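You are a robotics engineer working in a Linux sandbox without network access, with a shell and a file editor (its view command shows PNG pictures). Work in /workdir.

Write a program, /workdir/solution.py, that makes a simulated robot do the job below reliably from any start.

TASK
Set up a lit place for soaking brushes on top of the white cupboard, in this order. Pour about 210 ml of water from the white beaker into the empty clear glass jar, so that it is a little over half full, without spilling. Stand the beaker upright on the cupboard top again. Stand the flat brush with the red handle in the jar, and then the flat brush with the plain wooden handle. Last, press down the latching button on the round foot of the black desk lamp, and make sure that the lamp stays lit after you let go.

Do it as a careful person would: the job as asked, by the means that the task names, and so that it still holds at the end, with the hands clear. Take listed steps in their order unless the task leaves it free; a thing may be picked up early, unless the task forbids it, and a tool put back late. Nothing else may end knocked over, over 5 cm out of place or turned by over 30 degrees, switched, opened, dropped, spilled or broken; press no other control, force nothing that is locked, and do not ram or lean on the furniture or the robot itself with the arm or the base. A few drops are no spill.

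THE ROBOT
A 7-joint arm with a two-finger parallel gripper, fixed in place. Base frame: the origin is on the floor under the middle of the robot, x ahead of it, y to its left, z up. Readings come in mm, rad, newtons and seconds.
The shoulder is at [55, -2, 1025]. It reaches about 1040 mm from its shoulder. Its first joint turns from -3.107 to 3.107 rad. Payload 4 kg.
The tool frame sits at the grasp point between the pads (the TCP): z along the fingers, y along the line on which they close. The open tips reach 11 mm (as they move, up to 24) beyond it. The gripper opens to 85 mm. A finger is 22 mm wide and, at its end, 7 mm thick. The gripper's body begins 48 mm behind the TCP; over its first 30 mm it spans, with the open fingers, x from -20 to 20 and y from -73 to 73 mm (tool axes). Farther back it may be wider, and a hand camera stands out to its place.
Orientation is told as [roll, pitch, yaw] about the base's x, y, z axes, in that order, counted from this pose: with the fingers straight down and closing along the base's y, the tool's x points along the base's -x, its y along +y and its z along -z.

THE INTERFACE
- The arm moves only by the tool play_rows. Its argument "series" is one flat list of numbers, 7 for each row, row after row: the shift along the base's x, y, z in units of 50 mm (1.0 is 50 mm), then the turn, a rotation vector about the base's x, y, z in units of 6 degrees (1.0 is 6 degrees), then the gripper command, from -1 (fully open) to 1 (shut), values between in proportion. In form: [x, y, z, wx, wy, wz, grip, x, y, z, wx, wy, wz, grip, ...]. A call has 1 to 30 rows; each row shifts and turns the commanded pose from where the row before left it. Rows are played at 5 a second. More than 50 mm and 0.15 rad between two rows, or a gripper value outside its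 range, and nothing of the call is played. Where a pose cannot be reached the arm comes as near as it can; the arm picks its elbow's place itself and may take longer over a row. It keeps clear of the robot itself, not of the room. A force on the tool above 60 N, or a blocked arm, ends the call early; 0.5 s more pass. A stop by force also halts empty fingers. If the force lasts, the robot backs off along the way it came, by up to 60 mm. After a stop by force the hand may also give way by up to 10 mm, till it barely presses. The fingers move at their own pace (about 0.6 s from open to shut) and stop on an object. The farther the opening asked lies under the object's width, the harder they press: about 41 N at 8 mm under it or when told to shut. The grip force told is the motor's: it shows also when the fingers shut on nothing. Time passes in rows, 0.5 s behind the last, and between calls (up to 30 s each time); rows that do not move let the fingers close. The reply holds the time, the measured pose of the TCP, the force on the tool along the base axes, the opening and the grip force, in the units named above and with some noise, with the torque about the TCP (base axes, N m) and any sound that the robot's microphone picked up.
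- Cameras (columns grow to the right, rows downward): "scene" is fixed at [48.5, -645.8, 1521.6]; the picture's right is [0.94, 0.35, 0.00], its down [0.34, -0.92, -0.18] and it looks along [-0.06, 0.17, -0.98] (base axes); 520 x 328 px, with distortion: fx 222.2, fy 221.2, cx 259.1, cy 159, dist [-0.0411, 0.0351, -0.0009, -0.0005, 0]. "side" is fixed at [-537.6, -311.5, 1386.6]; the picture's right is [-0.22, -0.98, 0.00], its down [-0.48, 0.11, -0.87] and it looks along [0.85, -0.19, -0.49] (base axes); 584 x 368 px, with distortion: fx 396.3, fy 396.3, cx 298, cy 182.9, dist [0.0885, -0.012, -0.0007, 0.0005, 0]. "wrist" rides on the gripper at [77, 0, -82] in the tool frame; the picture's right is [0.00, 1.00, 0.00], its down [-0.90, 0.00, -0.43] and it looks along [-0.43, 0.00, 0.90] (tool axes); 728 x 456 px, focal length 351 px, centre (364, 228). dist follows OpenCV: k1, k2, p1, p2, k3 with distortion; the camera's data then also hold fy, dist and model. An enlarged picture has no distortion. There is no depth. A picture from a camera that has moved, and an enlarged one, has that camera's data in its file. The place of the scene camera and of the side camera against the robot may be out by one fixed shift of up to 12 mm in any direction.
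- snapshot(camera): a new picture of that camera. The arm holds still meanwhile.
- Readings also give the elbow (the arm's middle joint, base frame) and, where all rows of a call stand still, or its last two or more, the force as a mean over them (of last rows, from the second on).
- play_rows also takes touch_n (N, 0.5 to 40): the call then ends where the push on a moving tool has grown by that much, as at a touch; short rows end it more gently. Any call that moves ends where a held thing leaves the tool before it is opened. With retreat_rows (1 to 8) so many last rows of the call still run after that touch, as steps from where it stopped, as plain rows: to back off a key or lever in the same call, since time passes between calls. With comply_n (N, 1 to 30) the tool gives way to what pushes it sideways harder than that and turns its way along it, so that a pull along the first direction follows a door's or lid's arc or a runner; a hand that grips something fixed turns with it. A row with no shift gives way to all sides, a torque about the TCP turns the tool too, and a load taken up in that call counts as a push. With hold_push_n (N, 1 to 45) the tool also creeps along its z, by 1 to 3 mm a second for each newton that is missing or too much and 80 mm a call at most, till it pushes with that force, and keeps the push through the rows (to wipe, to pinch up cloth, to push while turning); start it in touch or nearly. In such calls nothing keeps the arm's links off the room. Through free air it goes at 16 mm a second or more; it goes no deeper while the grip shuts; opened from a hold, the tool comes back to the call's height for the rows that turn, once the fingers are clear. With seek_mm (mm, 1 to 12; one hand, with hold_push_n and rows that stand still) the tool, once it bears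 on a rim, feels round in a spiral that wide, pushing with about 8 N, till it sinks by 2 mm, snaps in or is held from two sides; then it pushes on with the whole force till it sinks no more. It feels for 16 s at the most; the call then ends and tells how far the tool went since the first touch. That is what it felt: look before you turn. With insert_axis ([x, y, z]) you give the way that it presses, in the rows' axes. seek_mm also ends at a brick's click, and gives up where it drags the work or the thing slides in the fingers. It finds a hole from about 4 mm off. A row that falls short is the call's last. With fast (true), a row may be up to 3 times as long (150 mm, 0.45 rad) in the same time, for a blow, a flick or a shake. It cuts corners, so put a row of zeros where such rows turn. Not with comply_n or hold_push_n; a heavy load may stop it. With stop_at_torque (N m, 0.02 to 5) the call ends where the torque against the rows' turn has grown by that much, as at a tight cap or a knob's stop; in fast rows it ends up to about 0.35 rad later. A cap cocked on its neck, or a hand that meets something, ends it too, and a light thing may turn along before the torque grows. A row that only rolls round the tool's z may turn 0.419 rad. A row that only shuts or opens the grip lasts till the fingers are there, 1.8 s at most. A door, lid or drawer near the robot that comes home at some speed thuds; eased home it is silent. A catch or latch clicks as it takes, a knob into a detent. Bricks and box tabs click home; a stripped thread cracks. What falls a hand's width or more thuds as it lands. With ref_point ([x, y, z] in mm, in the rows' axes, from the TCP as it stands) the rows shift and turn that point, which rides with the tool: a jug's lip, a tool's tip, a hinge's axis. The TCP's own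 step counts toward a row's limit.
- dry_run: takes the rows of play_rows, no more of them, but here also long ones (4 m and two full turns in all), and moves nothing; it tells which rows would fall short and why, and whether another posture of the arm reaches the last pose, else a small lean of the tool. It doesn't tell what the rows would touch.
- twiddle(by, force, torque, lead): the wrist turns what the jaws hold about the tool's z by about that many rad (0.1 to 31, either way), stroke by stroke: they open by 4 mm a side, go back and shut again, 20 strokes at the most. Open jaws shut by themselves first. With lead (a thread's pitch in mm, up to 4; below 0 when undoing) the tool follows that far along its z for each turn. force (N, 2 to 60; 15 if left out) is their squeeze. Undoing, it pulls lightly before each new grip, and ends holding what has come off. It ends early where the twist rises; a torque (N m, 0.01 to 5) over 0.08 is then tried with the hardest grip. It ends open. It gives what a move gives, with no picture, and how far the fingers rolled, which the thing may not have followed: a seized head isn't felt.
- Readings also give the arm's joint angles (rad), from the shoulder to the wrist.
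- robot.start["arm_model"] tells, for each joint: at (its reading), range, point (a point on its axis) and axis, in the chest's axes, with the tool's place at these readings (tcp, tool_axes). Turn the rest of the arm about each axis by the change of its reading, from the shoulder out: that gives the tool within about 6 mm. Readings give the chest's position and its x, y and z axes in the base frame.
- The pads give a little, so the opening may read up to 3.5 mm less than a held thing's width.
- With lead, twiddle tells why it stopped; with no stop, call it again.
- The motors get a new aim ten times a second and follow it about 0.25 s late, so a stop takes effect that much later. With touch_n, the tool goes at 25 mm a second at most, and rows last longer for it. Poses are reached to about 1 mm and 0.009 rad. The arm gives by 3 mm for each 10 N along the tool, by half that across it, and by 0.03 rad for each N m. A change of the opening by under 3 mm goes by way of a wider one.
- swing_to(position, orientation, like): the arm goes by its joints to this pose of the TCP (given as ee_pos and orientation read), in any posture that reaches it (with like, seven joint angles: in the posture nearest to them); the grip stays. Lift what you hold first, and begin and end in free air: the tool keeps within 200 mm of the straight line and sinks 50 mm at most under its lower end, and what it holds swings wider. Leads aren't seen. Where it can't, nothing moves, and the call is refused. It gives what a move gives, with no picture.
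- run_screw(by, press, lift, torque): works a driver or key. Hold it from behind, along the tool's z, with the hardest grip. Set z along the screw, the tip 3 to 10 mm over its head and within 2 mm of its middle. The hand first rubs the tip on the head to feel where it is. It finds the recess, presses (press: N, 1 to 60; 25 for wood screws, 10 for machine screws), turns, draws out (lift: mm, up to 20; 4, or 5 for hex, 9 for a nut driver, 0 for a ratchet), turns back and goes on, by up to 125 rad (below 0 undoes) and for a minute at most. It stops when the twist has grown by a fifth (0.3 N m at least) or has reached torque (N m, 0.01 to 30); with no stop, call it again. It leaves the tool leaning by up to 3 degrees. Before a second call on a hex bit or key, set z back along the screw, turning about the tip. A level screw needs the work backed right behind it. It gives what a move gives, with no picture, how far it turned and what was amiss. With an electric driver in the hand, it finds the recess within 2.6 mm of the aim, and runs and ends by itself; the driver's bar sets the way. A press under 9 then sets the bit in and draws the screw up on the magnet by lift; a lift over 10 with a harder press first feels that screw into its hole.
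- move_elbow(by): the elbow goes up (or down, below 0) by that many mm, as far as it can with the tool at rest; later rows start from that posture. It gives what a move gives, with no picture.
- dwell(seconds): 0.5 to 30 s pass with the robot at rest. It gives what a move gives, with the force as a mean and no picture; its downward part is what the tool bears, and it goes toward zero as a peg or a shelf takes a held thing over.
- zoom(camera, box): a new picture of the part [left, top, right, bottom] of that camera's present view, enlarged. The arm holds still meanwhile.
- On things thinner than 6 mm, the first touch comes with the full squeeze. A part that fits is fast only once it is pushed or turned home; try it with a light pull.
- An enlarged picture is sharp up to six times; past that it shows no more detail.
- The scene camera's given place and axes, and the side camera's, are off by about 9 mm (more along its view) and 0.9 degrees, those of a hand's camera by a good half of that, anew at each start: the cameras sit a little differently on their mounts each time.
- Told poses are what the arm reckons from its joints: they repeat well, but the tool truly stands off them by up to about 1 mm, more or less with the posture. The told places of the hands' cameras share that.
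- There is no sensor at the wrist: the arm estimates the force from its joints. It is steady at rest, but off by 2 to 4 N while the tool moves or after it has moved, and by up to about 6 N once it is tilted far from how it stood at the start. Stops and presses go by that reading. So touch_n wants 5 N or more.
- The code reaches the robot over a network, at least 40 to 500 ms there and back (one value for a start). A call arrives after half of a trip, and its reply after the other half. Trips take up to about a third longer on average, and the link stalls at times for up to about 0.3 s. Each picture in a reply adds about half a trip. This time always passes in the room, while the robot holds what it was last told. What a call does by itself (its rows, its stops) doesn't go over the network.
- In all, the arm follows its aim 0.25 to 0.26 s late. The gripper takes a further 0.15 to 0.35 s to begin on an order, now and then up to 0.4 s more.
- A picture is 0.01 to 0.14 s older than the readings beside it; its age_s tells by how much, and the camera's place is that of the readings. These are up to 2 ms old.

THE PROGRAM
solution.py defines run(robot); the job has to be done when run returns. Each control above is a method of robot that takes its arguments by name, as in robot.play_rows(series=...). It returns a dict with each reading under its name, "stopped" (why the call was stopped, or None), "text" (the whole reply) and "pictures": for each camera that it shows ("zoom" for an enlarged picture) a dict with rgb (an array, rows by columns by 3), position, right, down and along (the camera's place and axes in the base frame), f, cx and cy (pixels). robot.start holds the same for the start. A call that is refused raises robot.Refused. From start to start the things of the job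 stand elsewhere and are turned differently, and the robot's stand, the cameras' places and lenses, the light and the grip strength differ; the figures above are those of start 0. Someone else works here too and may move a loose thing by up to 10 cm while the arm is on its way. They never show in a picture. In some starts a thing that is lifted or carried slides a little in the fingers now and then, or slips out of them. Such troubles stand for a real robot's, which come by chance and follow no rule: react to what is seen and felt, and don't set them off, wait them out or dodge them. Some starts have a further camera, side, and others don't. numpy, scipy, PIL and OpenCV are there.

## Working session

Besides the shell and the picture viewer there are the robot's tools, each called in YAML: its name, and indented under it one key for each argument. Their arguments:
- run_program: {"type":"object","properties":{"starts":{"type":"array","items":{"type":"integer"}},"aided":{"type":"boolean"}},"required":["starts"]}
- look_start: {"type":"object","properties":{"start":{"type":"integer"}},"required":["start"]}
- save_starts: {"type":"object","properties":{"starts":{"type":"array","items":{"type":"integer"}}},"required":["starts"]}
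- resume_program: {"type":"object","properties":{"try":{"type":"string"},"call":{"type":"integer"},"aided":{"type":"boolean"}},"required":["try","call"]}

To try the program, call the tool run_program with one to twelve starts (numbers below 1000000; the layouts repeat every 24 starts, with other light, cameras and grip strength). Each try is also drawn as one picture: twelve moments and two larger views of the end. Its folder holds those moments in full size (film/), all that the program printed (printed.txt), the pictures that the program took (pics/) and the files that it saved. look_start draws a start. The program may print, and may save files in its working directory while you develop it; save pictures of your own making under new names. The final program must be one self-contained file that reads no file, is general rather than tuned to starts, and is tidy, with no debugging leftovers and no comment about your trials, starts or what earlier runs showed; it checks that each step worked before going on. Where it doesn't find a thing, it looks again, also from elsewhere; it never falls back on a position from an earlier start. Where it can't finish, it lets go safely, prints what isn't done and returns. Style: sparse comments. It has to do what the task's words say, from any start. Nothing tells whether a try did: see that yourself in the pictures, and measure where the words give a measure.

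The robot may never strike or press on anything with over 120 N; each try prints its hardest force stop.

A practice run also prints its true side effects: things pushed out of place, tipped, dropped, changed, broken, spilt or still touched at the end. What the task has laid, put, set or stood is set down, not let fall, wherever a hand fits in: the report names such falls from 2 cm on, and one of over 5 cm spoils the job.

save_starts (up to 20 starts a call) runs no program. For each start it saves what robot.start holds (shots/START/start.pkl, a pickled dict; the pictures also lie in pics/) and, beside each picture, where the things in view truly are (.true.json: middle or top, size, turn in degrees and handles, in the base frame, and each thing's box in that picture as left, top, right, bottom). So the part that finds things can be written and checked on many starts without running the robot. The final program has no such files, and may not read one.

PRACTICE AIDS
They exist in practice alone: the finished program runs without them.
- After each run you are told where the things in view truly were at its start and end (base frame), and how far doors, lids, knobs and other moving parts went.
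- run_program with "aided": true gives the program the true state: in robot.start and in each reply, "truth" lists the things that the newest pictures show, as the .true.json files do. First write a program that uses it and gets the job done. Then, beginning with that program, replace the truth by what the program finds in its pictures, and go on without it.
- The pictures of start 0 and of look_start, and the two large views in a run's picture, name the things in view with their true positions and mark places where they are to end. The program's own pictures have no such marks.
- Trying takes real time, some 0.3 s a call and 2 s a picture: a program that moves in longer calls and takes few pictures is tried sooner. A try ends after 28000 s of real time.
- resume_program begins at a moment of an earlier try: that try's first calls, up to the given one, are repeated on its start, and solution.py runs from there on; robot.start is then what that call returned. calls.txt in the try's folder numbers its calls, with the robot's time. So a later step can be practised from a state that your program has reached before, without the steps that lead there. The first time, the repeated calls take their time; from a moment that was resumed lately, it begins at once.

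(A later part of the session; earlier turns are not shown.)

```bash
cd /workdir/dev; cat s1_kin.py s2_arm.py
```

```text
from typing import NamedTuple

import cv2
import numpy as np
from scipy import ndimage
from scipy.optimize import least_squares
from scipy.signal import fftconvolve
from scipy.spatial.transform import Rotation

UP = np.array([0.0, 0.0, 1.0])
HAND_DOWN = np.diag([-1.0, 1.0, -1.0])
CAMERA_AT = np.array([77.0, 0.0, -82.0])
CAMERA_TILT = 25.4

# Sizes of the things, in mm.
TOP, TOP_DEPTH = 800.0, 402.0
BEAKER_HEIGHT, BEAKER_OUT, BEAKER_IN, BEAKER_FLOOR, BEAKER_TAPER = 120.0, 47.5, 45.0, 4.0, 0.04
JAR_HEIGHT, JAR_OUT, JAR_IN, JAR_FLOOR = 95.0, 39.0, 36.5, 5.0
BRUSH_LENGTH, BRUSH_THICKNESS = 200.0, 10.0
FOOT_RADIUS, BUTTON_RADIUS, BUTTON_HEIGHT = 85.0, 8.0, 25.0
WANTED_ML = 210.0


class Failed(Exception):
    pass


class NoWay(Failed):
    pass


# ---------------------------------------------------------------- geometry

def unit(v):
    v = np.asarray(v, float)
    return v / np.maximum(np.linalg.norm(v, axis=-1, keepdims=True), 1e-9)


def norm(v):
    return np.linalg.norm(v, axis=-1)


def level(v):
    return np.asarray(v, float) * [1, 1, 0]


def at_height(p, z):
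    return np.array([p[0], p[1], z], float)


def heading(degrees):
    a = np.radians(degrees)
    return np.stack([np.cos(a), np.sin(a), 0 * a], -1)


def dot(a, b):
    return (a * b).sum(-1)


def grid(*values):
    return [v.ravel() for v in np.meshgrid(*values, indexing="ij")]


def apply(R, v):
    return (R @ np.asarray(v, float)[..., None])[..., 0]


def turn(vector):
    vector = np.asarray(vector, float)
    return Rotation.from_rotvec(vector.reshape(-1, 3)).as_matrix().reshape(vector.shape + (3,))


def turn_about(axis, degrees):
    return turn(np.radians(degrees)[..., None] * np.asarray(axis, float))


def turn_between(R0, R1):
    R = R1 @ np.swapaxes(R0, -1, -2)
    return Rotation.from_matrix(R.reshape(-1, 3, 3)).as_rotvec().reshape(R.shape[:-1])


def frame(z, x):
    z = unit(z)
    x = unit(x - z * dot(x, z)[..., None])
    x, z = np.broadcast_arrays(x, z)
    return np.stack([x, np.cross(z, x), z], -1)


def tipped(axis, towards, degrees):
    a = np.radians(degrees)[..., None]
    return np.cos(a) * axis + np.sin(a) * towards


def segment_distance(points, a, b):
    t = np.clip((points - a) @ (b - a) / max((b - a) @ (b - a), 1e-9), 0, 1)
    return norm(points - a - t[..., None] * (b - a))


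def cylinder_distance(points, centre, radius, top):
    out = norm(points[..., :2] - centre[:2]) - radius
    over = points[..., 2] - top
    return np.hypot(np.maximum(out, 0), np.maximum(over, 0)) + np.minimum(np.maximum(out, over), 0)


def between(a, b, n):
    """n poses on the straight way from pose a (left out) to pose b; works on batches too."""
    w = turn_between(a[1], b[1])
    return [(a[0] + (b[0] - a[0]) * k / n, turn(w * k / n) @ a[1]) for k in range(1, n + 1)]


def steps(a, b, mm, rad):
    return max(1, int(np.ceil(max(np.max(norm(b[0] - a[0])) / mm, np.max(norm(turn_between(a[1], b[1]))) / rad))))


def subdivide(poses, mm, rad):
    return [pose for a, b in zip(poses, poses[1:]) for pose in between(a, b, steps(a, b, mm, rad))]


def shifted(pose, by):
    return pose[0] + by, pose[1]


def picked(poses, index):
    return [(p[index], R[index]) for p, R in poses]


class Kinematics:
    """The arm's model; every method works on a batch of postures."""

    def __init__(self, start):
        model = start["arm_model"]
        chest, origin = np.array(start["chest axes"]).T, np.array(start["chest position"])
        self.zero = np.array(model["at"])
        self.low, self.high = np.array(model["range"]).T
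        self.points = np.array(model["point"]) @ chest.T + origin
        self.axes = unit(np.array(model["axis"]) @ chest.T)
        self.tcp = chest @ model["tcp"] + origin
        self.tool = Rotation.from_matrix(chest @ np.array(model["tool_axes"]).T).as_matrix()
        self.skew = np.array([np.cross(np.eye(3), a) for a in self.axes])
        self.shoulder = self.points[1]
        self.upper, self.fore = norm(self.points[[3, 5]] - self.points[[1, 3]])
        self.hand = norm(self.tcp - self.points[5])

    def forward(self, q):
        d = (q - self.zero)[..., None, None]
        turns = np.eye(3) + np.sin(d) * self.skew + (1 - np.cos(d)) * (self.skew @ self.skew)
        R, t = np.broadcast_to(np.eye(3), (len(q), 3, 3)), np.zeros((len(q), 3))
        joints, axes = [], []
        for i in range(7):
            joints.append(R @ self.points[i] + t)
            axes.append(R @ self.axes[i])
            R = R @ turns[:, i]
            t = joints[-1] - R @ self.points[i]
        return R @ self.tcp + t, R @ self.tool, np.stack(joints, 1), np.stack(axes, 1)

    def towards(self, q, p, R, rounds, free=1.0):
        """Least-motion steps to a pose, as the robot's own controller takes them."""
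        for k in range(rounds + 1):
            now_p, now_R, joints, axes = self.forward(q)
            error = np.concatenate([(p - now_p) / 1000, turn_between(now_R, R)], 1)
            if k == rounds:
                return q, np.maximum(norm(error[:, :3]) * 1000, norm(error[:, 3:]) * 200)
            Jt = np.concatenate([np.cross(axes, now_p[:, None] - joints) / 1000, axes], 2) * np.reshape(free, (-1, 1))
            dq = (Jt @ np.linalg.solve(Jt.swapaxes(1, 2) @ Jt + 2e-5 * np.eye(6), error[..., None]))[..., 0]
            q = q + dq * np.minimum(1, 0.4 / np.maximum(np.abs(dq).max(1, keepdims=True), 1e-9))

    def postures(self, p, R, swivel, flip):
        """Joint angles for poses, with the third joint at swivel and the wrist flipped or not."""
        wrist = p - R[:, :, 2] * self.hand
        d = wrist - self.shoulder
        reach = np.clip(norm(d), 150, self.upper + self.fore - 5)
        bend = np.arccos((reach ** 2 - self.upper ** 2 - self.fore ** 2) / (2 * self.upper * self.fore))
        along, across = self.upper + self.fore * np.cos(bend), self.fore * np.sin(bend)
        ahead, aside = across * np.cos(swivel), across * np.sin(swivel)
        rise = np.clip(d[:, 2] * reach / norm(d) / np.hypot(along, ahead), -1, 1)
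        pitch = np.arccos(rise) - np.arctan2(ahead, along)
        yaw = np.arctan2(d[:, 1], d[:, 0]) + np.arctan2(aside, along * np.sin(pitch) + ahead * np.cos(pitch))
        q = np.stack([yaw, pitch, swivel + 0 * yaw, bend, 0 * yaw, 0 * yaw, 0 * yaw], 1)
        _, straight, _, axes = self.forward(q)
        basis = np.stack([np.cross(axes[:, 5], axes[:, 4]), axes[:, 5], axes[:, 4]], 2)
        M = basis.swapaxes(1, 2) @ R @ straight.swapaxes(1, 2) @ basis
        sign = np.where(flip, -1.0, 1.0)
        q[:, 4] = np.arctan2(sign * M[:, 1, 2], sign * M[:, 0, 2])
        q[:, 5] = sign * np.arccos(np.clip(M[:, 2, 2], -1, 1))
        q[:, 6] = np.arctan2(sign * M[:, 2, 1], -sign * M[:, 2, 0]) * np.sign((axes[:, 4] * axes[:, 6]).sum(1))
        q, miss = self.towards(q, p, R, 6, np.arange(7) != 2)
        return (q + np.pi) % (2 * np.pi) - np.pi, miss

    def slack(self, q):
        return np.minimum(q - self.low, self.high - q).min(-1)


# ---------------------------------------------------------------- the room and the arm

def finger_reach(opening):
    return 24.3 - 57.2 * (1 - np.sqrt(1 - ((opening / 2 - 5) / 57.2) ** 2))


def finger_balls(opening):
    tip = finger_reach(opening)
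    return np.array([(x, side * (opening / 2 + 3.5), tip - z, 5)
                     for side in (-1, 1) for x in (-6, 6) for z in (5, 17, 30)])


def hand_balls(opening):
    """Balls (x, y, z, radius in tool axes) that cover the hand but for its pads."""
    half, tip = opening / 2, finger_reach(opening)
    links = [(half + 12, tip - 47), (0.6 * half + 30, -48), (0.15 * half + 50, -72)]
    return np.array([(0, side * y, z, 15) for side in (-1, 1) for y, z in links] + [
        (0, 0, -70, 24), (0, 0, -108, 40), (0, 0, -140, 41), (0, 0, -175, 41), (0, 0, -210, 41), (0, 0, -258, 58),
        (0, 0, -310, 72), (82, 0, -96, 26), (55, 0, -110, 12), (55, -26, -147, 24), (55, 26, -147, 24),
        (55, 0, -147, 24), (-45, 0, -108, 25)])


def whole_hand(opening):
    return np.vstack([hand_balls(opening), finger_balls(opening)])


class Room:
    """What is known to stand where. The cupboard's front is a point on its door gap and the way out to the robot."""

    def __init__(self, front, out, cameras):
        self.cameras = cameras
        self.places = {}
        self.standing = []
        self.set_front(front, out)

    def set_front(self, front, out):
        self.front, self.out = at_height(front, TOP), unit(level(out))
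        self.along = np.cross(self.out, UP)

    def from_wall(self, points):
        return (points - self.front) @ self.out + TOP_DEPTH

    def overhang(self, points):
        first = min(dot(place, self.along) for place in self.places.values())
        return np.maximum(np.maximum(dot(points - self.front, self.out) + 50, first + 30 - dot(points, self.along)), 0)

    def distance(self, points, skip=()):
        found = [self.from_wall(points)] + [norm(points - camera) - 45 for camera in self.cameras]
        if "top" not in skip:
            found.append(points[..., 2] - TOP)
        for name, radius, height in (("beaker", BEAKER_OUT, BEAKER_HEIGHT), ("jar", JAR_OUT, JAR_HEIGHT),
                                     ("foot", FOOT_RADIUS, BUTTON_HEIGHT)):
            if name in self.places and name not in skip:
                found.append(cylinder_distance(points, self.places[name], radius, TOP + height))
        if "foot" in self.places:
            base, knee, head, shade = (self.places["foot"] + self.out * out + UP * up
                                       for out, up in ((0, 25), (-78, 275), (200, 420), (212, 368)))
            found += [segment_distance(points, base, knee) - 20, segment_distance(points, knee, head) - 16,
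                      norm(points - shade) - 105]
        if "standing" not in skip:
            found += [segment_distance(points, a, b) - 7 for a, b in self.standing]
        return np.min(found, 0)

    def gap(self, poses, balls, skip=()):
        """The least free space round the balls over a list of poses (or of batches of poses)."""
        centres = (p[..., None, :] + balls[:, :3] @ np.swapaxes(R, -1, -2) for p, R in poses)
        return np.min([(self.distance(points, skip) - balls[:, 3]).min(-1) for points in centres], 0)

    def link_gap(self, joints):
        elbow, wrist = joints[:, 3, None], joints[:, 5, None]
        return self.distance(elbow + (wrist - elbow) * np.linspace(0, 1, 6)[:, None]).min(-1) - 65


class Arm:
    def __init__(self, robot):
        self.robot, self.kinematics, self.room = robot, Kinematics(robot.start), None
        self.grip, self.load, self.chance = -1.0, np.zeros((0, 4)), np.random.default_rng(0)
        self.read(robot.start)
        self.pose = self.measured

    def read(self, reply):
        self.q = np.array(reply["joint angles"], float)
        self.measured = (np.array(reply["ee_pos"], float),
                         Rotation.from_euler("xyz", reply["orientation"]).as_matrix() @ HAND_DOWN)
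        self.opening = reply["opening"]

    def balls(self):
        return np.vstack([whole_hand(self.opening), self.load])

    def settle(self, reply, pose):
        self.read(reply)
        give = 1.2 * norm(reply["contact_force"])
        arrived = not reply["stopped"] and steps(self.measured, pose, max(7, 3 + give), 0.07) == 1
        self.pose = pose if arrived else self.measured
        return arrived

    def play(self, poses, **options):
        """One row for each pose. False if the arm stopped short."""
        for first in range(0, len(poses), 30):
            part, series = poses[first:first + 30], []
            for (p0, R0), (p1, R1) in zip([self.pose] + part, part):
                series += [*(p1 - p0) / 50, *np.degrees(turn_between(R0, R1)) / 6, self.grip]
            if not self.settle(self.robot.play_rows(series=[float(v) for v in series], **options), part[-1]):
                return False
        return True

    def follow(self, poses, mm=25, rad=0.1, **options):
        return self.play(subdivide([self.pose] + poses, mm, rad), **options)

    def move(self, poses, mm=25, rad=0.1, **options):
        if not self.follow(poses, mm, rad, **options):
            raise Failed("the arm was stopped on its way")

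    def retrace(self, way):
        """Goes back to the start of a way from wherever on it the hand is."""
        if way:
            poses = way[:1] + subdivide(way, 14, 0.05)
            nearest = np.argmin([norm(p - self.pose[0]) + 200 * norm(turn_between(R, self.pose[1])) for p, R in poses])
            self.move(poses[max(nearest - 1, 0)::-1], 22, 0.08)

    def open_to(self, opening):
        self.grip = float(np.clip(1 - opening / 42.5, -1, 1))
        self.play([self.pose])

    def wait(self, seconds):
        self.read(self.robot.dwell(seconds=seconds))

    def ease(self, q, keys):
        """Plays the key poses through on the model; the worse the arm stands on the way, the lower the mark."""
        mark, travel = np.full(len(q), 0.0), 0.0
        for pose in [keys[0]] + subdivide(keys, 60, 0.22):
            before = q
            q, miss = self.kinematics.towards(q, *pose, 3)
            slack, gap = self.kinematics.slack(q), self.room.link_gap(self.kinematics.forward(q)[2])
            cost = (80 * np.maximum(0.4 - slack, 0) + 60 * np.maximum(0.45 - q[:, 3], 0) + 0.5 * np.maximum(35 - gap, 0)
                    + 30 * np.maximum(0.35 - np.abs(q[:, 5]), 0) + 30 * np.maximum(-0.5 - q[:, 1], 0)
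                    + 40 * np.maximum(np.abs(q - before).max(1) - 0.4, 0))
            mark = np.minimum(mark, np.where((miss > 2) | (slack < 0.08) | (gap < 8), -np.inf, -cost))
            travel = travel + norm(q - before)
        return mark - 0.8 * travel

    def choose(self, keys, merit, from_here=False, near=None):
        """The best of a batch of motions that the arm can follow: its index, first posture and mark, or None."""
        order = [i for i in np.argsort(-merit, kind="stable") if np.isfinite(merit[i])]
        size, best = 160 if from_here else 70, (-np.inf, None)
        for first in range(0, min(len(order), 8 * size), size):
            index = np.array(order[first:first + size])
            if best[0] > merit[index[0]] - 8:
                break
            if from_here:
                q, mark = np.tile(self.q, (len(index), 1)), merit[index]
                way = [tuple(np.repeat(v[None], len(index), 0) for v in self.pose)] + picked(keys, index)
            else:
                index, swivel, flip = grid(index, (0.0, -0.5, 0.5), (False, True))
                q, miss = self.kinematics.postures(*picked(keys, index)[0], swivel, flip)
                good = (miss < 1) & (self.kinematics.slack(q) > 0.08)
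                if not good.any():
                    continue
                index, q = index[good], q[good]
                detour = 1.5 * norm(q - self.q) + (0 if near is None else 6 * norm(q - near))
                mark, way = merit[index] - 4 * np.abs(q[:, 2]) - detour, picked(keys, index)
            mark = mark + self.ease(q, way)
            if mark.max() > best[0]:
                best = mark.max(), (index[mark.argmax()], q[mark.argmax()], mark.max())
        return best[1]

    def swing(self, q):
        p, R = (v[0] for v in self.kinematics.forward(q[None])[:2])
        orientation = Rotation.from_matrix(R @ HAND_DOWN).as_euler("xyz")
        reply = self.robot.swing_to(position=p.tolist(), orientation=orientation.tolist(), like=q.tolist())
        return self.settle(reply, (p, R))

    def overhang(self, p, R):
        """How far the thing in the hand is beyond the part of the top that is known."""
        return self.room.overhang(p + apply(R, self.load[:, :3].mean(0))) if len(self.load) else 0 * p[..., 0]

    def sweep_of(self, a, b):
        """For a batch of joint moves, the free space at each stage and the greatest overhang."""
        a, b = np.broadcast_arrays(np.atleast_2d(a), np.atleast_2d(b))
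        p, R, joints, _ = self.kinematics.forward(np.linspace(a, b, 24, axis=1).reshape(-1, 7))
        ahead = norm(level(p - self.kinematics.shoulder)) - 200
        gaps = np.min([self.room.gap([(p, R)], self.balls()), self.room.link_gap(joints), ahead], 0)
        return gaps.reshape(-1, 24), self.overhang(p, R).reshape(-1, 24).max(1)

    def route_to(self, goal):
        """The postures on a clear way to the goal: none between, or one or two drawn from round the direct way."""
        (direct,), _ = self.sweep_of(self.q, goal)
        rise, least = 1.5 * np.arange(24) - 3, min(direct[0] - 4, direct[-1] - 4, 12)
        leaving, arriving = np.minimum(direct[0] + rise, 40), np.minimum(direct[-1] + rise[::-1], 40)

        def cost(a, b, wanted):
            gaps, overhang = self.sweep_of(a, b)
            total = np.maximum(wanted - gaps, 0).max(1) + 2 * norm(b - a) + 0.08 * overhang
            return np.where(gaps.min(1) < least, np.inf, total)

        routes = [(cost(self.q, goal, np.minimum(leaving, arriving))[0], [])]
        if routes[0][0] > 2 * norm(goal - self.q) + 3:
            vias = np.linspace(self.q, goal, 9).repeat(24, 0)
            scatter = self.chance.normal([0, -0.2, 0, 0, 0, 0, 0], [0.3, 0.25, 0.1, 0.3, 0.25, 0.3, 0.2], vias.shape)
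            vias += scatter * self.chance.uniform(0.3, 1.4, (len(vias), 1))
            vias = vias[self.kinematics.slack(vias) > 0.12]
            out, back = cost(self.q, vias, leaving), cost(vias, goal, arriving)
            i, j = grid(np.argsort(out + norm(vias - self.q))[:12], np.argsort(back + norm(vias - goal))[:12])
            routes += [(mark, [via]) for mark, via in zip(out + back + 1, vias)]
            marks = out[i] + cost(vias[i], vias[j], 40) + back[j] + 2
            routes += [(mark, [a, b]) for mark, a, b in zip(marks, vias[i], vias[j])]
        mark, route = min(routes, key=lambda found: found[0])
        return [self.q, *route, goal] if np.isfinite(mark) else None

    def legs(self, a, b):
        """Splits a joint move till each part keeps close to a straight line, so that the robot takes it as planned."""
        p = self.kinematics.forward(np.linspace(a, b, 12))[0]
        if segment_distance(p, p[0], p[-1]).max() < 90 and p[:, 2].min() > min(p[0, 2], p[-1, 2]) - 20:
            return [b]
        return self.legs(a, (a + b) / 2) + self.legs((a + b) / 2, b)

    def travel(self, goal):
        route = self.route_to(goal) or self.route_to(goal) or self.route_to(goal)
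        if route is None:
            raise NoWay("there is no clear way for the arm")
        for a, b in zip(route, route[1:]):
            for q in self.legs(a, b):
                try:
                    arrived = self.swing(q)
                except self.robot.Refused:
                    p, R = self.kinematics.forward(np.linspace(self.q, q, 9)[1:])[:2]
                    arrived = self.follow(list(zip(p, R)), 35, 0.12)
                if not arrived:
                    raise Failed("the arm was stopped on its way")
```

```bash
cd /workdir/dev; cat s3_see.py
```

```text
# ---------------------------------------------------------------- seeing

def ramp(values, low, high):
    return np.clip((values - low) / (high - low), 0, 1)


def seen_mean(values, weights=1.0, least=0.0):
    """The mean along the last axis, where hidden values (nan) count as nought only if over 1 - least are hidden."""
    weights = np.broadcast_to(weights, values.shape)
    seen = np.where(np.isnan(values), 0, weights).sum(-1)
    return np.nansum(values * weights, -1) / np.maximum(seen, least * weights.sum(-1) + 1e-9)


def finger_outlines(opening):
    half, tip = opening / 2, finger_reach(opening)
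    pad = [(half, tip - 1), (half + 10, tip - 1), (half + 17, tip - 40), (half, tip - 40)]
    link = [(half, tip - 42), (half + 18, tip - 42), (0.5 * half + 48, -54), (0.3 * half + 55, -70), (8, -70)]
    return [np.array([(x, side * y, z) for x in (-depth, depth) for y, z in outline])
            for outline, depth in ((pad, 11), (link, 18)) for side in (-1, 1)]


class View:
    """A picture and its camera. mount, the camera's shift and turn from its told place, may be refined later."""

    def __init__(self, picture, mount=np.zeros(6), tool=None, opening=None):
        self.picture, self.mount, self.f = picture, mount, picture["f"]
        self.told = np.array(picture["position"]), np.stack([picture[k] for k in ("right", "down", "along")], 1)
        rgb = cv2.GaussianBlur(picture["rgb"].astype(np.float32), (0, 0), 0.6) + 4
        light, hues = np.log(rgb.mean(2)), np.log(rgb[..., :2] / rgb[..., 1:])
        pale = (light > np.median(light)) & (np.abs(hues).max(2) < 0.2)
        if pale.mean() > 0.01:
            hues -= np.median(hues[pale], 0)
        self.light = light - np.percentile(light, 85)
        self.red, self.yellow = hues[..., 0], hues[..., 1]
        self.grey = 1 - ramp(np.abs(hues).sum(2), 0.22, 0.4)
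        self.colours = {"red": ramp(self.red - self.yellow, 0.15, 0.8),
                        "wood": (ramp(self.yellow, 0.07, 0.36) * ramp(self.red, -0.05, 0.1)
                                 * ramp(self.red - self.yellow, 0.5, 0.25))}
        if opening is not None:
            self.hide(finger_outlines(opening), tool)

    def hide(self, solids, pose):
        """Blanks what lies behind convex solids, given by their corners in the axes of a pose."""
        hidden = np.zeros(self.light.shape, np.uint8)
        for corners in solids:
            cv2.fillConvexPoly(hidden, cv2.convexHull(self.pixels(pose[0] + corners @ pose[1].T).astype(np.int32)), 1)
        for layer in (self.light, self.red, self.grey, *self.colours.values()):
            layer[cv2.dilate(hidden, np.ones((7, 7))) > 0] = np.nan

    def pose(self, mount=None):
        mount = self.mount if mount is None else mount
        return self.told[0] + self.told[1] @ mount[:3], self.told[1] @ turn(mount[3:])

    def pixel_size(self, point):
        return norm(point - self.told[0]) / self.f

    def pixels(self, points):
        position, axes = self.pose()
        local = (points - position) @ axes
        x, y = (local[..., k] / np.maximum(local[..., 2], 1.0) for k in (0, 1))
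        if "dist" in self.picture:
            (k1, k2, p1, p2, k3), r = self.picture["dist"], x * x + y * y
            gain = np.where(r < 2.2, 1 + k1 * r + k2 * r ** 2 + k3 * r ** 3, 9)
            x, y = x * gain + 2 * p1 * x * y + p2 * (r + 2 * x * x), y * gain + p1 * (r + 2 * y * y) + 2 * p2 * x * y
        return np.stack([self.picture["cx"] + self.f * x, self.picture["cy"] + self.picture.get("fy", self.f) * y], -1)

    def on_plane(self, pixels, point, normal=UP, mount=None):
        position, axes = self.pose(mount)
        rays = np.c_[(pixels - [self.picture["cx"], self.picture["cy"]]) / self.f, np.ones(len(pixels))] @ axes.T
        return position + rays * ((point - position) @ normal / (rays @ normal))[:, None]

    def aim(self):
        return self.on_plane(np.array([[self.picture["cx"], self.picture["cy"]]]), UP * TOP)[0]

    def sample(self, layers, points):
        rows, columns = np.moveaxis(self.pixels(points)[..., ::-1], -1, 0) - 0.5
        return [ndimage.map_coordinates(layer, [rows, columns], order=1, cval=np.nan) for layer in layers]


def find_front(views, shoulder):
    """The gap between the top and the doors: a thin dark line in white, with the floor on its outer side."""
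    points = []
    for view in views:
        light = np.nan_to_num(view.light, nan=-3)
        around = ndimage.grey_closing(light, 5)
        line = (around - light > 0.07) & (around > -0.55) & (ndimage.minimum_filter(np.nan_to_num(view.grey), 3) > 0.5)
        pixels = np.argwhere(line)[:, ::-1] + 0.5
        found = view.on_plane(pixels, UP * TOP)
        points.append(found[(norm(found - view.told[0]) < 900) & ((found - view.told[0]) @ view.told[1][:, 2] > 0)])
    points, lines = np.vstack(points), []
    for out in heading(np.arange(0, 360, 0.5)):
        votes = ndimage.uniform_filter1d(np.histogram((shoulder - points) @ out, np.arange(100, 600, 2))[0] * 1.0, 2)
        lines.append((votes.max(), 100 + 2 * votes.argmax(), out))
    best = (240.0, None)
    for _, offset, out in sorted(lines, key=lambda line: -line[0])[:60]:
        middle = at_height(shoulder, TOP) - out * offset
        for width in (4, 2.5, 2):
            near = points[np.abs((points - middle) @ out) < width]
            if len(near) < 30:
                break
            middle = near.mean(0)
            way = np.linalg.svd(near - middle, full_matrices=False)[2][0]
            out = np.cross(UP, way) * np.sign(np.cross(UP, way) @ out)
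        else:
            covered, ends = np.histogram((near - middle) @ way, np.arange(-900, 900, 5))
            along = ends[:-1][ndimage.binary_opening(covered > 0, np.ones(12))]
            spots = middle + way * along[:, None, None] + out * np.array([-25, -60, -200, 40, 70, 130, 200])[:, None]
            white = np.concatenate([grey * ramp(light, -0.9, -0.6) for grey, light in
                                    (view.sample((view.grey, view.light), spots) for view in views)])
            inner = seen_mean(white[:, :3].ravel())
            outer = max(seen_mean(1 - white[:, k:].ravel(), least=0.1) for k in (3, 5))
            mark = 5 * len(along) * ramp(inner, 0.4, 0.8) * ramp(outer, 0.3, 0.7)
            if mark > best[0]:
                best = mark, (middle, out)
    return best[1]


class Ring(NamedTuple):
    """A round feature: a dark "band", or a "step" from dark inside to white outside."""
    kind: str
    radius: float
    height: float
    spread: float
    contrast: float
    least_share: float = 0.5
    darkest: float = -9.0

    def widened(self, pixel_size):
        return self._replace(spread=max(self.spread, pixel_size * (2.0 if self.kind == "band" else 1.0)))

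    def strength(self, at):
        """at(r) gives the lightness and the greyness r mm outside the feature."""
        (inner, _), (outer, grey) = at(-self.spread), at(self.spread)
        if self.kind == "band":
            return (np.minimum(inner, outer) - at(0)[0]) / self.contrast
        return (outer - inner) * grey * (at(-4 * self.spread)[0] > self.darkest) / self.contrast

    def strength_along(self, view, centre, ways, radius):
        return self.strength(lambda by: view.sample((view.light, view.grey), centre + ways * (radius + by)))


RINGS = {"jar": Ring("band", 37.4, JAR_HEIGHT, 2.6, 0.45, least_share=0.38),
         "foot": Ring("step", FOOT_RADIUS - 1, 12, 5.0, 0.9),
         "beaker": Ring("step", BEAKER_IN, BEAKER_HEIGHT, 1.1, 0.12, least_share=0.62, darkest=-1.35)}


def search_ring(view, ring, middle, axes, spans):
    """The best place and radius for a ring within a level rectangle, and the share of the ring that shows there."""
    middle = at_height(middle, TOP + ring.height)
    height = max(view.told[0][2] - middle[2], 105)
    ring, sizes = ring.widened(1.15 * height / view.f), 2 if view.mount.any() else np.clip(900 // height, 2, 5)
    radii = ring.radius * (1 + np.arange(-sizes, sizes + 1) / 40)
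    cell = ring.spread / (1.25 if ring.spread < 2 else 2.5)
    pad = int(radii[-1] / cell) + 2
    a, b = (np.arange(-int(span / cell) - pad, int(span / cell) + pad + 1) * cell for span in spans)
    layers = view.sample((view.light, view.grey), middle + a[:, None, None] * axes[0] + b[None, :, None] * axes[1])
    total, count = np.zeros((2, len(radii), len(a) - 2 * pad, len(b) - 2 * pad), np.float32)
    for way in heading(np.arange(0, 360, 7.5))[:, :2] / cell:
        strength = ring.strength(
            lambda by: [np.roll(layer, -np.round(way * by).astype(int), (0, 1)) for layer in layers])
        seen, strength = np.isfinite(strength), np.nan_to_num(np.clip(strength, -0.3, 1))
        for k, (i, j) in enumerate(np.round(pad + way * radii[:, None]).astype(int)):
            window = np.s_[i:i + total.shape[1], j:j + total.shape[2]]
            total[k] += strength[window]
            count[k] += seen[window]
    share = total / np.maximum(count, 32)
    k, i, j = np.unravel_index(share.argmax(), share.shape)
    return middle + a[i + pad] * axes[0] + b[j + pad] * axes[1], radii[k], share.max()


def ring_edges(view, ring, centre, ways, reach):
    """The pixels at which the ring's edge shows within reach of where it is expected, one for each way out at most."""
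    ring, radii = ring.widened(0.9 * view.pixel_size(centre)), ring.radius + np.linspace(-reach, reach, 41)
    strength = np.nan_to_num(ring.strength_along(view, centre, ways[:, None], radii[:, None]))
    peak, where = strength.max(1, keepdims=True), strength.argmax(1)[:, None]
    weight = np.maximum(strength - 0.6 * peak, 0) * (np.abs(radii - radii[where]) < 1.5 * ring.spread)
    good = (peak[:, 0] > 0.5) & (np.abs(where[:, 0] - 20) < 19)
    return view.pixels(centre + ways[good] * (weight[good] @ radii / weight[good].sum(1))[:, None])


def circle_through(points):
    flat = points[:, :2] - points[0, :2]
    x, y, c = np.linalg.lstsq(np.c_[2 * flat, np.ones(len(flat))], (flat ** 2).sum(1), rcond=None)[0]
    return points[0] + [x, y, 0], np.sqrt(c + x * x + y * y)


def trace_ring(view, ring, centre, radius):
    """The edge pixels of a level ring that has been found roughly, or None."""
    size, ways, rough = view.pixel_size(centre), heading(np.arange(0, 360, 4)), radius
    for reach in (2.2, 1.6):
        pixels = ring_edges(view, ring._replace(radius=radius), centre, ways, max(reach * size, reach, ring.spread))
        for width in (2.5, 1.5, 0.9):
            if len(pixels) < 36:
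                return None
            points = view.on_plane(pixels, centre)
            centre, radius = circle_through(points)
            pixels = pixels[np.abs(norm(points - centre) - radius) < width * max(size, 0.6, ring.spread / 4)]
    return pixels if len(pixels) >= 36 and abs(radius / rough - 1) < 0.05 else None


def ring_shows(view, ring, place):
    """Whether the ring is where it is expected, judged by as little of it as is in view."""
    centre, radii = at_height(place, TOP + ring.height), ring.radius + np.linspace(-2, 2, 9)[:, None]
    ways = heading(np.arange(0, 360, 3))[:, None]
    strength = ring.widened(view.pixel_size(centre)).strength_along(view, centre, ways, radii)
    strength = strength[np.isfinite(strength).all(1)]
    return len(strength) >= 4 and (strength.max(1) > 0.5).mean() > 0.8


def ring_place(view, ring, pixels, mount=None):
    centre, radius = circle_through(view.on_plane(pixels, UP * (TOP + ring.height), mount=mount))
    return at_height(centre, TOP), radius - ring.radius


def fit_mount(series):
    """The camera's offset with which the sightings (view, ring, pixels) of each series agree best."""
    def errors(x):
        found = [x[:3] / [4, 4, 7], x[3:6] / 0.007, x[6:] / 0.3]
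        for sightings, oversize in zip(series, x[6:]):
            places, radii = (np.array(v) for v in zip(*(ring_place(*sighting, x[:6]) for sighting in sightings)))
            doubt = np.array([view.pixel_size(places[0]) * (90 / len(pixels)) ** 2 for view, _, pixels in sightings])
            weight = 1 / np.hypot(0.5, 0.4 * doubt)
            found += [((places - weight ** 2 @ places / (weight ** 2).sum()) * weight[:, None])[:, :2].ravel(),
                      (radii - oversize) / np.hypot(0.1, 0.2 * doubt)]
        return np.concatenate(found)

    return least_squares(errors, np.zeros(6 + len(series)), loss="soft_l1", f_scale=2.0, x_scale="jac").x[:6]


def beaker_radius(height):
    return BEAKER_IN - BEAKER_TAPER * (BEAKER_HEIGHT - height)


def water_ml(name, height):
    if name == "jar":
        return np.pi * JAR_IN ** 2 * (height - JAR_FLOOR) / 1000
    return np.pi * beaker_radius((height + BEAKER_FLOOR) / 2) ** 2 * (height - BEAKER_FLOOR) / 1000


def water_level(view, name, place):
    """The height of the water's bluish edge on the inner wall, as seen through the mouth, or None."""
    rim = RINGS[name].height
    heights = np.arange(8, rim - 2, 0.25)
    radii = (beaker_radius(heights) if name == "beaker" else np.full(len(heights), JAR_IN)) - 0.4
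    wall = place + UP * heights[:, None, None] + heading(np.arange(0, 360, 4)) * radii[:, None, None]
    camera = view.pose()[0]
    mouth = wall + (camera - wall) * ((TOP + rim - wall[..., 2]) / (camera[2] - wall[..., 2]))[..., None]
    red = np.where(norm(level(mouth - place)) < radii[-1] - 2, view.sample([view.red], wall)[0], np.nan)
    step = red[16:] - red[:-16]
    rise = seen_mean(np.clip(step, -0.02, 0.06), least=0.2) + 0.1 * seen_mean(np.clip(step, -0.15, 0.15), least=0.2)
    best = rise.argmax()
    near = slice(max(best - 16, 0), best + 17)
    weight = np.maximum(rise[near] - 0.6 * rise[best], 0)
    return weight @ heights[8:-8][near] / weight.sum() if rise[best] > 0.018 else None


def climb(score, x, steps):
    """The best point near x and its mark, by ever finer grids; score takes a batch of points."""
    tries = np.stack(grid(*[(-1, -0.5, 0, 0.5, 1) if len(x) < 4 else (-1, 0, 1)] * len(x)), 1) * steps
    for k in range(7):
        marks = score(x + tries * 0.6 ** k)
        x = x + tries[marks.argmax()] * 0.6 ** k
    return x, marks.max()


def summit(score, x, steps, starts, rough=None):
    """Climbs from the most promising of many points, which are marked in small batches to spare memory."""
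    marks = np.concatenate([(rough or score)(part) for part in np.array_split(x, len(x) // 400 + 1)])
    return max((climb(score, x[k], steps) for k in np.argsort(-marks)[:starts]), key=lambda fit: fit[1])


def beaker_in_hand(view, tool, held):
    """The pose in the tool's axes at which the two sharp edges of the held beaker's rim show best, or None."""
    rim, axes = carried(tool, held)
    pinch, ways = rim - axes @ [46, 0, 8], heading(np.arange(-140, 141, 4))
    radii = np.add.outer([BEAKER_IN + 0.2, BEAKER_OUT + 0.4], [-1.5, -0.5, 0.5, 1.5])

    def posed(x):
        R = turn_about(axes[:, 0], x[..., 3])
        return pinch + x[..., :3] @ axes.T + R @ (rim - pinch), R @ axes

    def score(x, every=1):
        centres, R = posed(x)
        spokes = (ways[::every] @ R.swapaxes(1, 2))[:, None, :, None]
        light = view.sample([view.light], centres[:, None, None, None] + spokes * radii[:, None, :, None])[0]
        sharpness = ramp(np.abs(light @ [1, -3, 3, -1]), 0, 0.24)
        return seen_mean(sharpness, least=0.5).mean(1) - 0.03 * np.log1p(((x / [1, 2.5, 2.5, 3]) ** 2).sum(1))

    x = np.stack(grid((-1, 0, 1), np.arange(-6, 7), np.arange(-12, 4), np.arange(-18, 19, 1.5)), 1)
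    x, mark = summit(score, x, [0.5, 0.5, 0.5, 0.8], 8, lambda x: score(x, 2))
    return relative(tool, posed(x)) if mark > 0.55 else None


def brush_contrasts(view, name, tips, axes, lowest=68):
    """For a batch of brushes, how the colour drops across the handle's sides, end and neck, and the bristles' root."""
    z = np.r_[BRUSH_LENGTH, 60, 29, np.linspace(lowest, 194, 14)]
    radius = np.interp(z, (60, 125, BRUSH_LENGTH), (4.9, 5.9, 3.3))[:, None]
    middle, axes = tips[:, None] + axes[:, None] * z[:, None], axes[:, None]
    ray = unit(middle - view.pose()[0])
    side = unit(np.cross(axes, ray))
    ahead, near, edge = np.cross(ray, side), np.cross(axes, side) * radius, side * radius

    def drop(colour, points, ways):
        gaps = ways[:, :, None] * np.array([0.8, 1.8, 3.2])[:, None]
        inside, outside = view.sample([view.colours[colour]], points[:, :, None] + np.stack([-gaps, gaps]))[0]
        return (inside - outside).reshape(len(tips), -1)

    def across(colour, k, sense, rise, half):
        points = (middle + rise * near)[:, k, None] + side[:, k, None] * [[-half], [half]]
        return drop(colour, points, sense * ahead[:, k, None])

    sides = np.hstack([drop(name, (middle + sense * edge)[:, 3:], sense * side[:, 3:]) for sense in (-1, 1)])
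    return (sides, across(name, 0, 1, np.sign(dot(axes, ray))[..., None], 0.8), across(name, 1, -1, 1.05, 1.0),
            across("wood", 2, 1, 1.05, 5.0))


def weighed(parts, weights, hidden=0.25):
    return sum(weight * np.nan_to_num(part, nan=hidden).mean(1) for part, weight in zip(parts, weights))


def lying_brush(middle, way):
    return middle + way * BRUSH_LENGTH / 2 + UP * BRUSH_THICKNESS / 2, frame(-way, UP)


def brush_middle(brush):
    return brush[0] + brush[1][:, 2] * BRUSH_LENGTH / 2


def lying_contrasts(view, name, x):
    tips, R = lying_brush(np.c_[x[:, :2], np.full(len(x), TOP)], heading(x[:, 2]))
    return brush_contrasts(view, name, tips, R[..., 2])


def fit_lying(view, name, middle, way, shifts):
    """The best pose of a lying brush along a line, its mark, and how well its sides, end, neck and root show."""
    def score(x):
        return weighed(lying_contrasts(view, name, x), (0.46, 0.18, 0.18, 0.18))

    x = np.c_[(middle + way * shifts[:, None])[:, :2], np.full(len(shifts), np.degrees(np.arctan2(way[1], way[0])))]
    x, mark = summit(score, x, [2.0, 2.0, 1.5], 1)
    shown = [seen_mean(part[0], least=0.4) for part in lying_contrasts(view, name, x[None])]
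    return lying_brush(at_height(x, TOP), heading(x[2])), mark, shown


def search_brush(view, name, middle, axes, spans):
    """The best pose for a lying brush within a level rectangle, its mark, and whether the way it points is plain."""
    a, b = (np.arange(-span, span, 1.5) for span in spans)
    spots = at_height(middle, TOP + BRUSH_THICKNESS / 2) + a[:, None, None] * axes[0] + b[None, :, None] * axes[1]
    coloured = view.sample([view.colours[name]], spots)[0] > 0.45
    parts, count = ndimage.label(coloured & ~ndimage.maximum_filter(ndimage.minimum_filter(coloured, 14), 20))
    best = None, 0.0, False
    for k in np.argsort(-np.bincount(parts.ravel(), minlength=count + 1)[1:])[:8]:
        points = spots[parts == k + 1]
        centre = points.mean(0)
        way = np.linalg.svd(points - centre, full_matrices=False)[2][0]
        if len(points) < 50 or np.ptp((points - centre) @ way) < 30:
            continue
        fits = [fit_lying(view, name, centre, sense * way, np.arange(-40, 100, 2.0)) for sense in (-1, 1)]
        (_, other, _), (pose, mark, (sides, end, neck, root)) = sorted(fits, key=lambda fit: fit[1])
        if mark > max(best[1], 0.33) and sides > 0.35:
            best = pose, mark, min(neck, max(root, end)) > 0.35 and mark > other + 0.04
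    return best


def brush_in_hand(view, tool, name, held):
    """The held brush's pose in the tool's axes; it may have slid along the pads and turned between them."""
    tip, axes = carried(tool, held)
    pinch = tip + axes[:, 2] * (axes[:, 2] @ (tool[0] + tool[1][:, 2] * 17 - tip))
    shade = view.pixels(tool[0] + tool[1] @ [-11, 0, 14])[1]
    below = view.pose()[1][:, 1] * np.arange(6, 49, 6)[:, None]

    def posed(x):
        R = turn_about(tool[1][:, 1], x[:, 1]) @ axes
        return pinch + R[..., 2] * (x[:, :1] - norm(pinch - tip)) + x[:, 2:] @ tool[1].T[1:], R

    def score(x):
        tips, R = posed(x)
        sides, end, neck, root = brush_contrasts(view, name, tips, R[..., 2])
        # The shade between the pads would pass for the handle's neck.
        lit = view.pixels(tips + R[..., 2] * 60)[:, 1:] > shade
        beyond = view.sample([view.colours[name]], tips[:, None] + below)[0]
        return (weighed((sides, end, neck * lit, root * lit, beyond), (0.35, 0.25, 0.25, 0.15, -0.15), 0)
                - 0.02 * np.log1p(((x / [3, 3, 1, 3]) ** 2).sum(1)))

    x = np.stack(grid(np.arange(-30, 31, 2.0), np.arange(-40, 41, 1.0), [0], np.arange(-25, 6, 3)), 1)
    x, mark = summit(score, x, [1.5, 1.0, 1.0, 2.0], 16)
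    return relative(tool, [v[0] for v in posed(x[None])]), mark


def search_standing(views, name, jar):
    """The ends of the brush that stands in the jar, and its mark."""
    def line(x):
        tips = jar + np.c_[x[:, :2], np.full(len(x), JAR_FLOOR)]
        return tips, unit(jar + np.c_[x[:, 2:], np.full(len(x), JAR_HEIGHT)] - tips)

    def score(x):
        outside = np.maximum(np.maximum(norm(x[:, :2]), norm(x[:, 2:])) - (JAR_IN - 2), 0)
        marks = [weighed(brush_contrasts(view, name, *line(x), 115)[:2], (0.75, 0.25), 0.15) for view in views]
        return np.mean(marks, 0) - 0.03 * outside

    def thin_parts(view):
        colour = np.nan_to_num(view.colours[name])
        thin = colour - ndimage.grey_opening(colour, int(24 / view.pixel_size(jar + UP * 150)))
        return ndimage.gaussian_filter(thin, 5)

    def rough(x):
        tips, axes = line(x)
        points = tips[:, None] + axes[:, None] * np.r_[np.linspace(115, 192, 8), 215, 230][:, None]
        return sum(np.nan_to_num(view.sample([layer], points)[0]) @ np.r_[np.ones(8), -1, -1]
                   for view, layer in zip(views, layers))

    layers = [thin_parts(view) for view in views]
    disc = np.stack(grid(*[np.arange(-32, 33, 4.0)] * 2), 1)
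    disc = disc[norm(disc) < JAR_IN - 2]
    x = np.hstack([disc[index] for index in grid(np.flatnonzero((disc % 8 == 0).all(1)), np.arange(len(disc)))])
    x, mark = summit(score, x, [4, 4, 2.5, 2.5], 12, rough)
    tips, axes = line(x[None])
    return (tips[0], tips[0] + axes[0] * BRUSH_LENGTH), mark


def search_button(view, foot):
    """The top of the button, as the roundest small outline on the lamp's foot, and how far it outdoes the next best."""
    steps = np.arange(-84, 84.1, 0.4)
    offsets = np.stack(np.meshgrid(steps, steps, [BUTTON_HEIGHT], indexing="ij"), -1)[:, :, 0]
    flat = view.sample([view.light], foot + offsets)[0]
    slope = np.dot(np.stack(np.gradient(ndimage.gaussian_filter(flat, 1.0)), -1), [1, 1j])
    grain, slope = 2.5 * np.nanmedian(np.abs(slope)) + 1e-3, np.nan_to_num(slope)
    reach = np.dot(offsets[180:241, 180:241, :2], [1, 1j])
    ring = np.exp(-((np.abs(reach) - BUTTON_RADIUS) / 0.7) ** 2 - 2j * np.angle(reach))
    roundness = fftconvolve(slope ** 2 / (np.abs(slope) ** 2 + grain ** 2), ring, "same").real / np.abs(ring).sum()
    roundness[np.abs(norm(level(offsets)) - 52) > 22] = 0
    best = offsets[np.unravel_index(roundness.argmax(), roundness.shape)]
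    return foot + best, roundness.max() - roundness[norm(offsets - best) > 2.5 * BUTTON_RADIUS].max()


def brightening(before, after):
    """By how much the lamp's warm light has grown between two views from the same place."""
    return np.log(after.picture["rgb"][..., 0].mean() / before.picture["rgb"][..., 0].mean())
```

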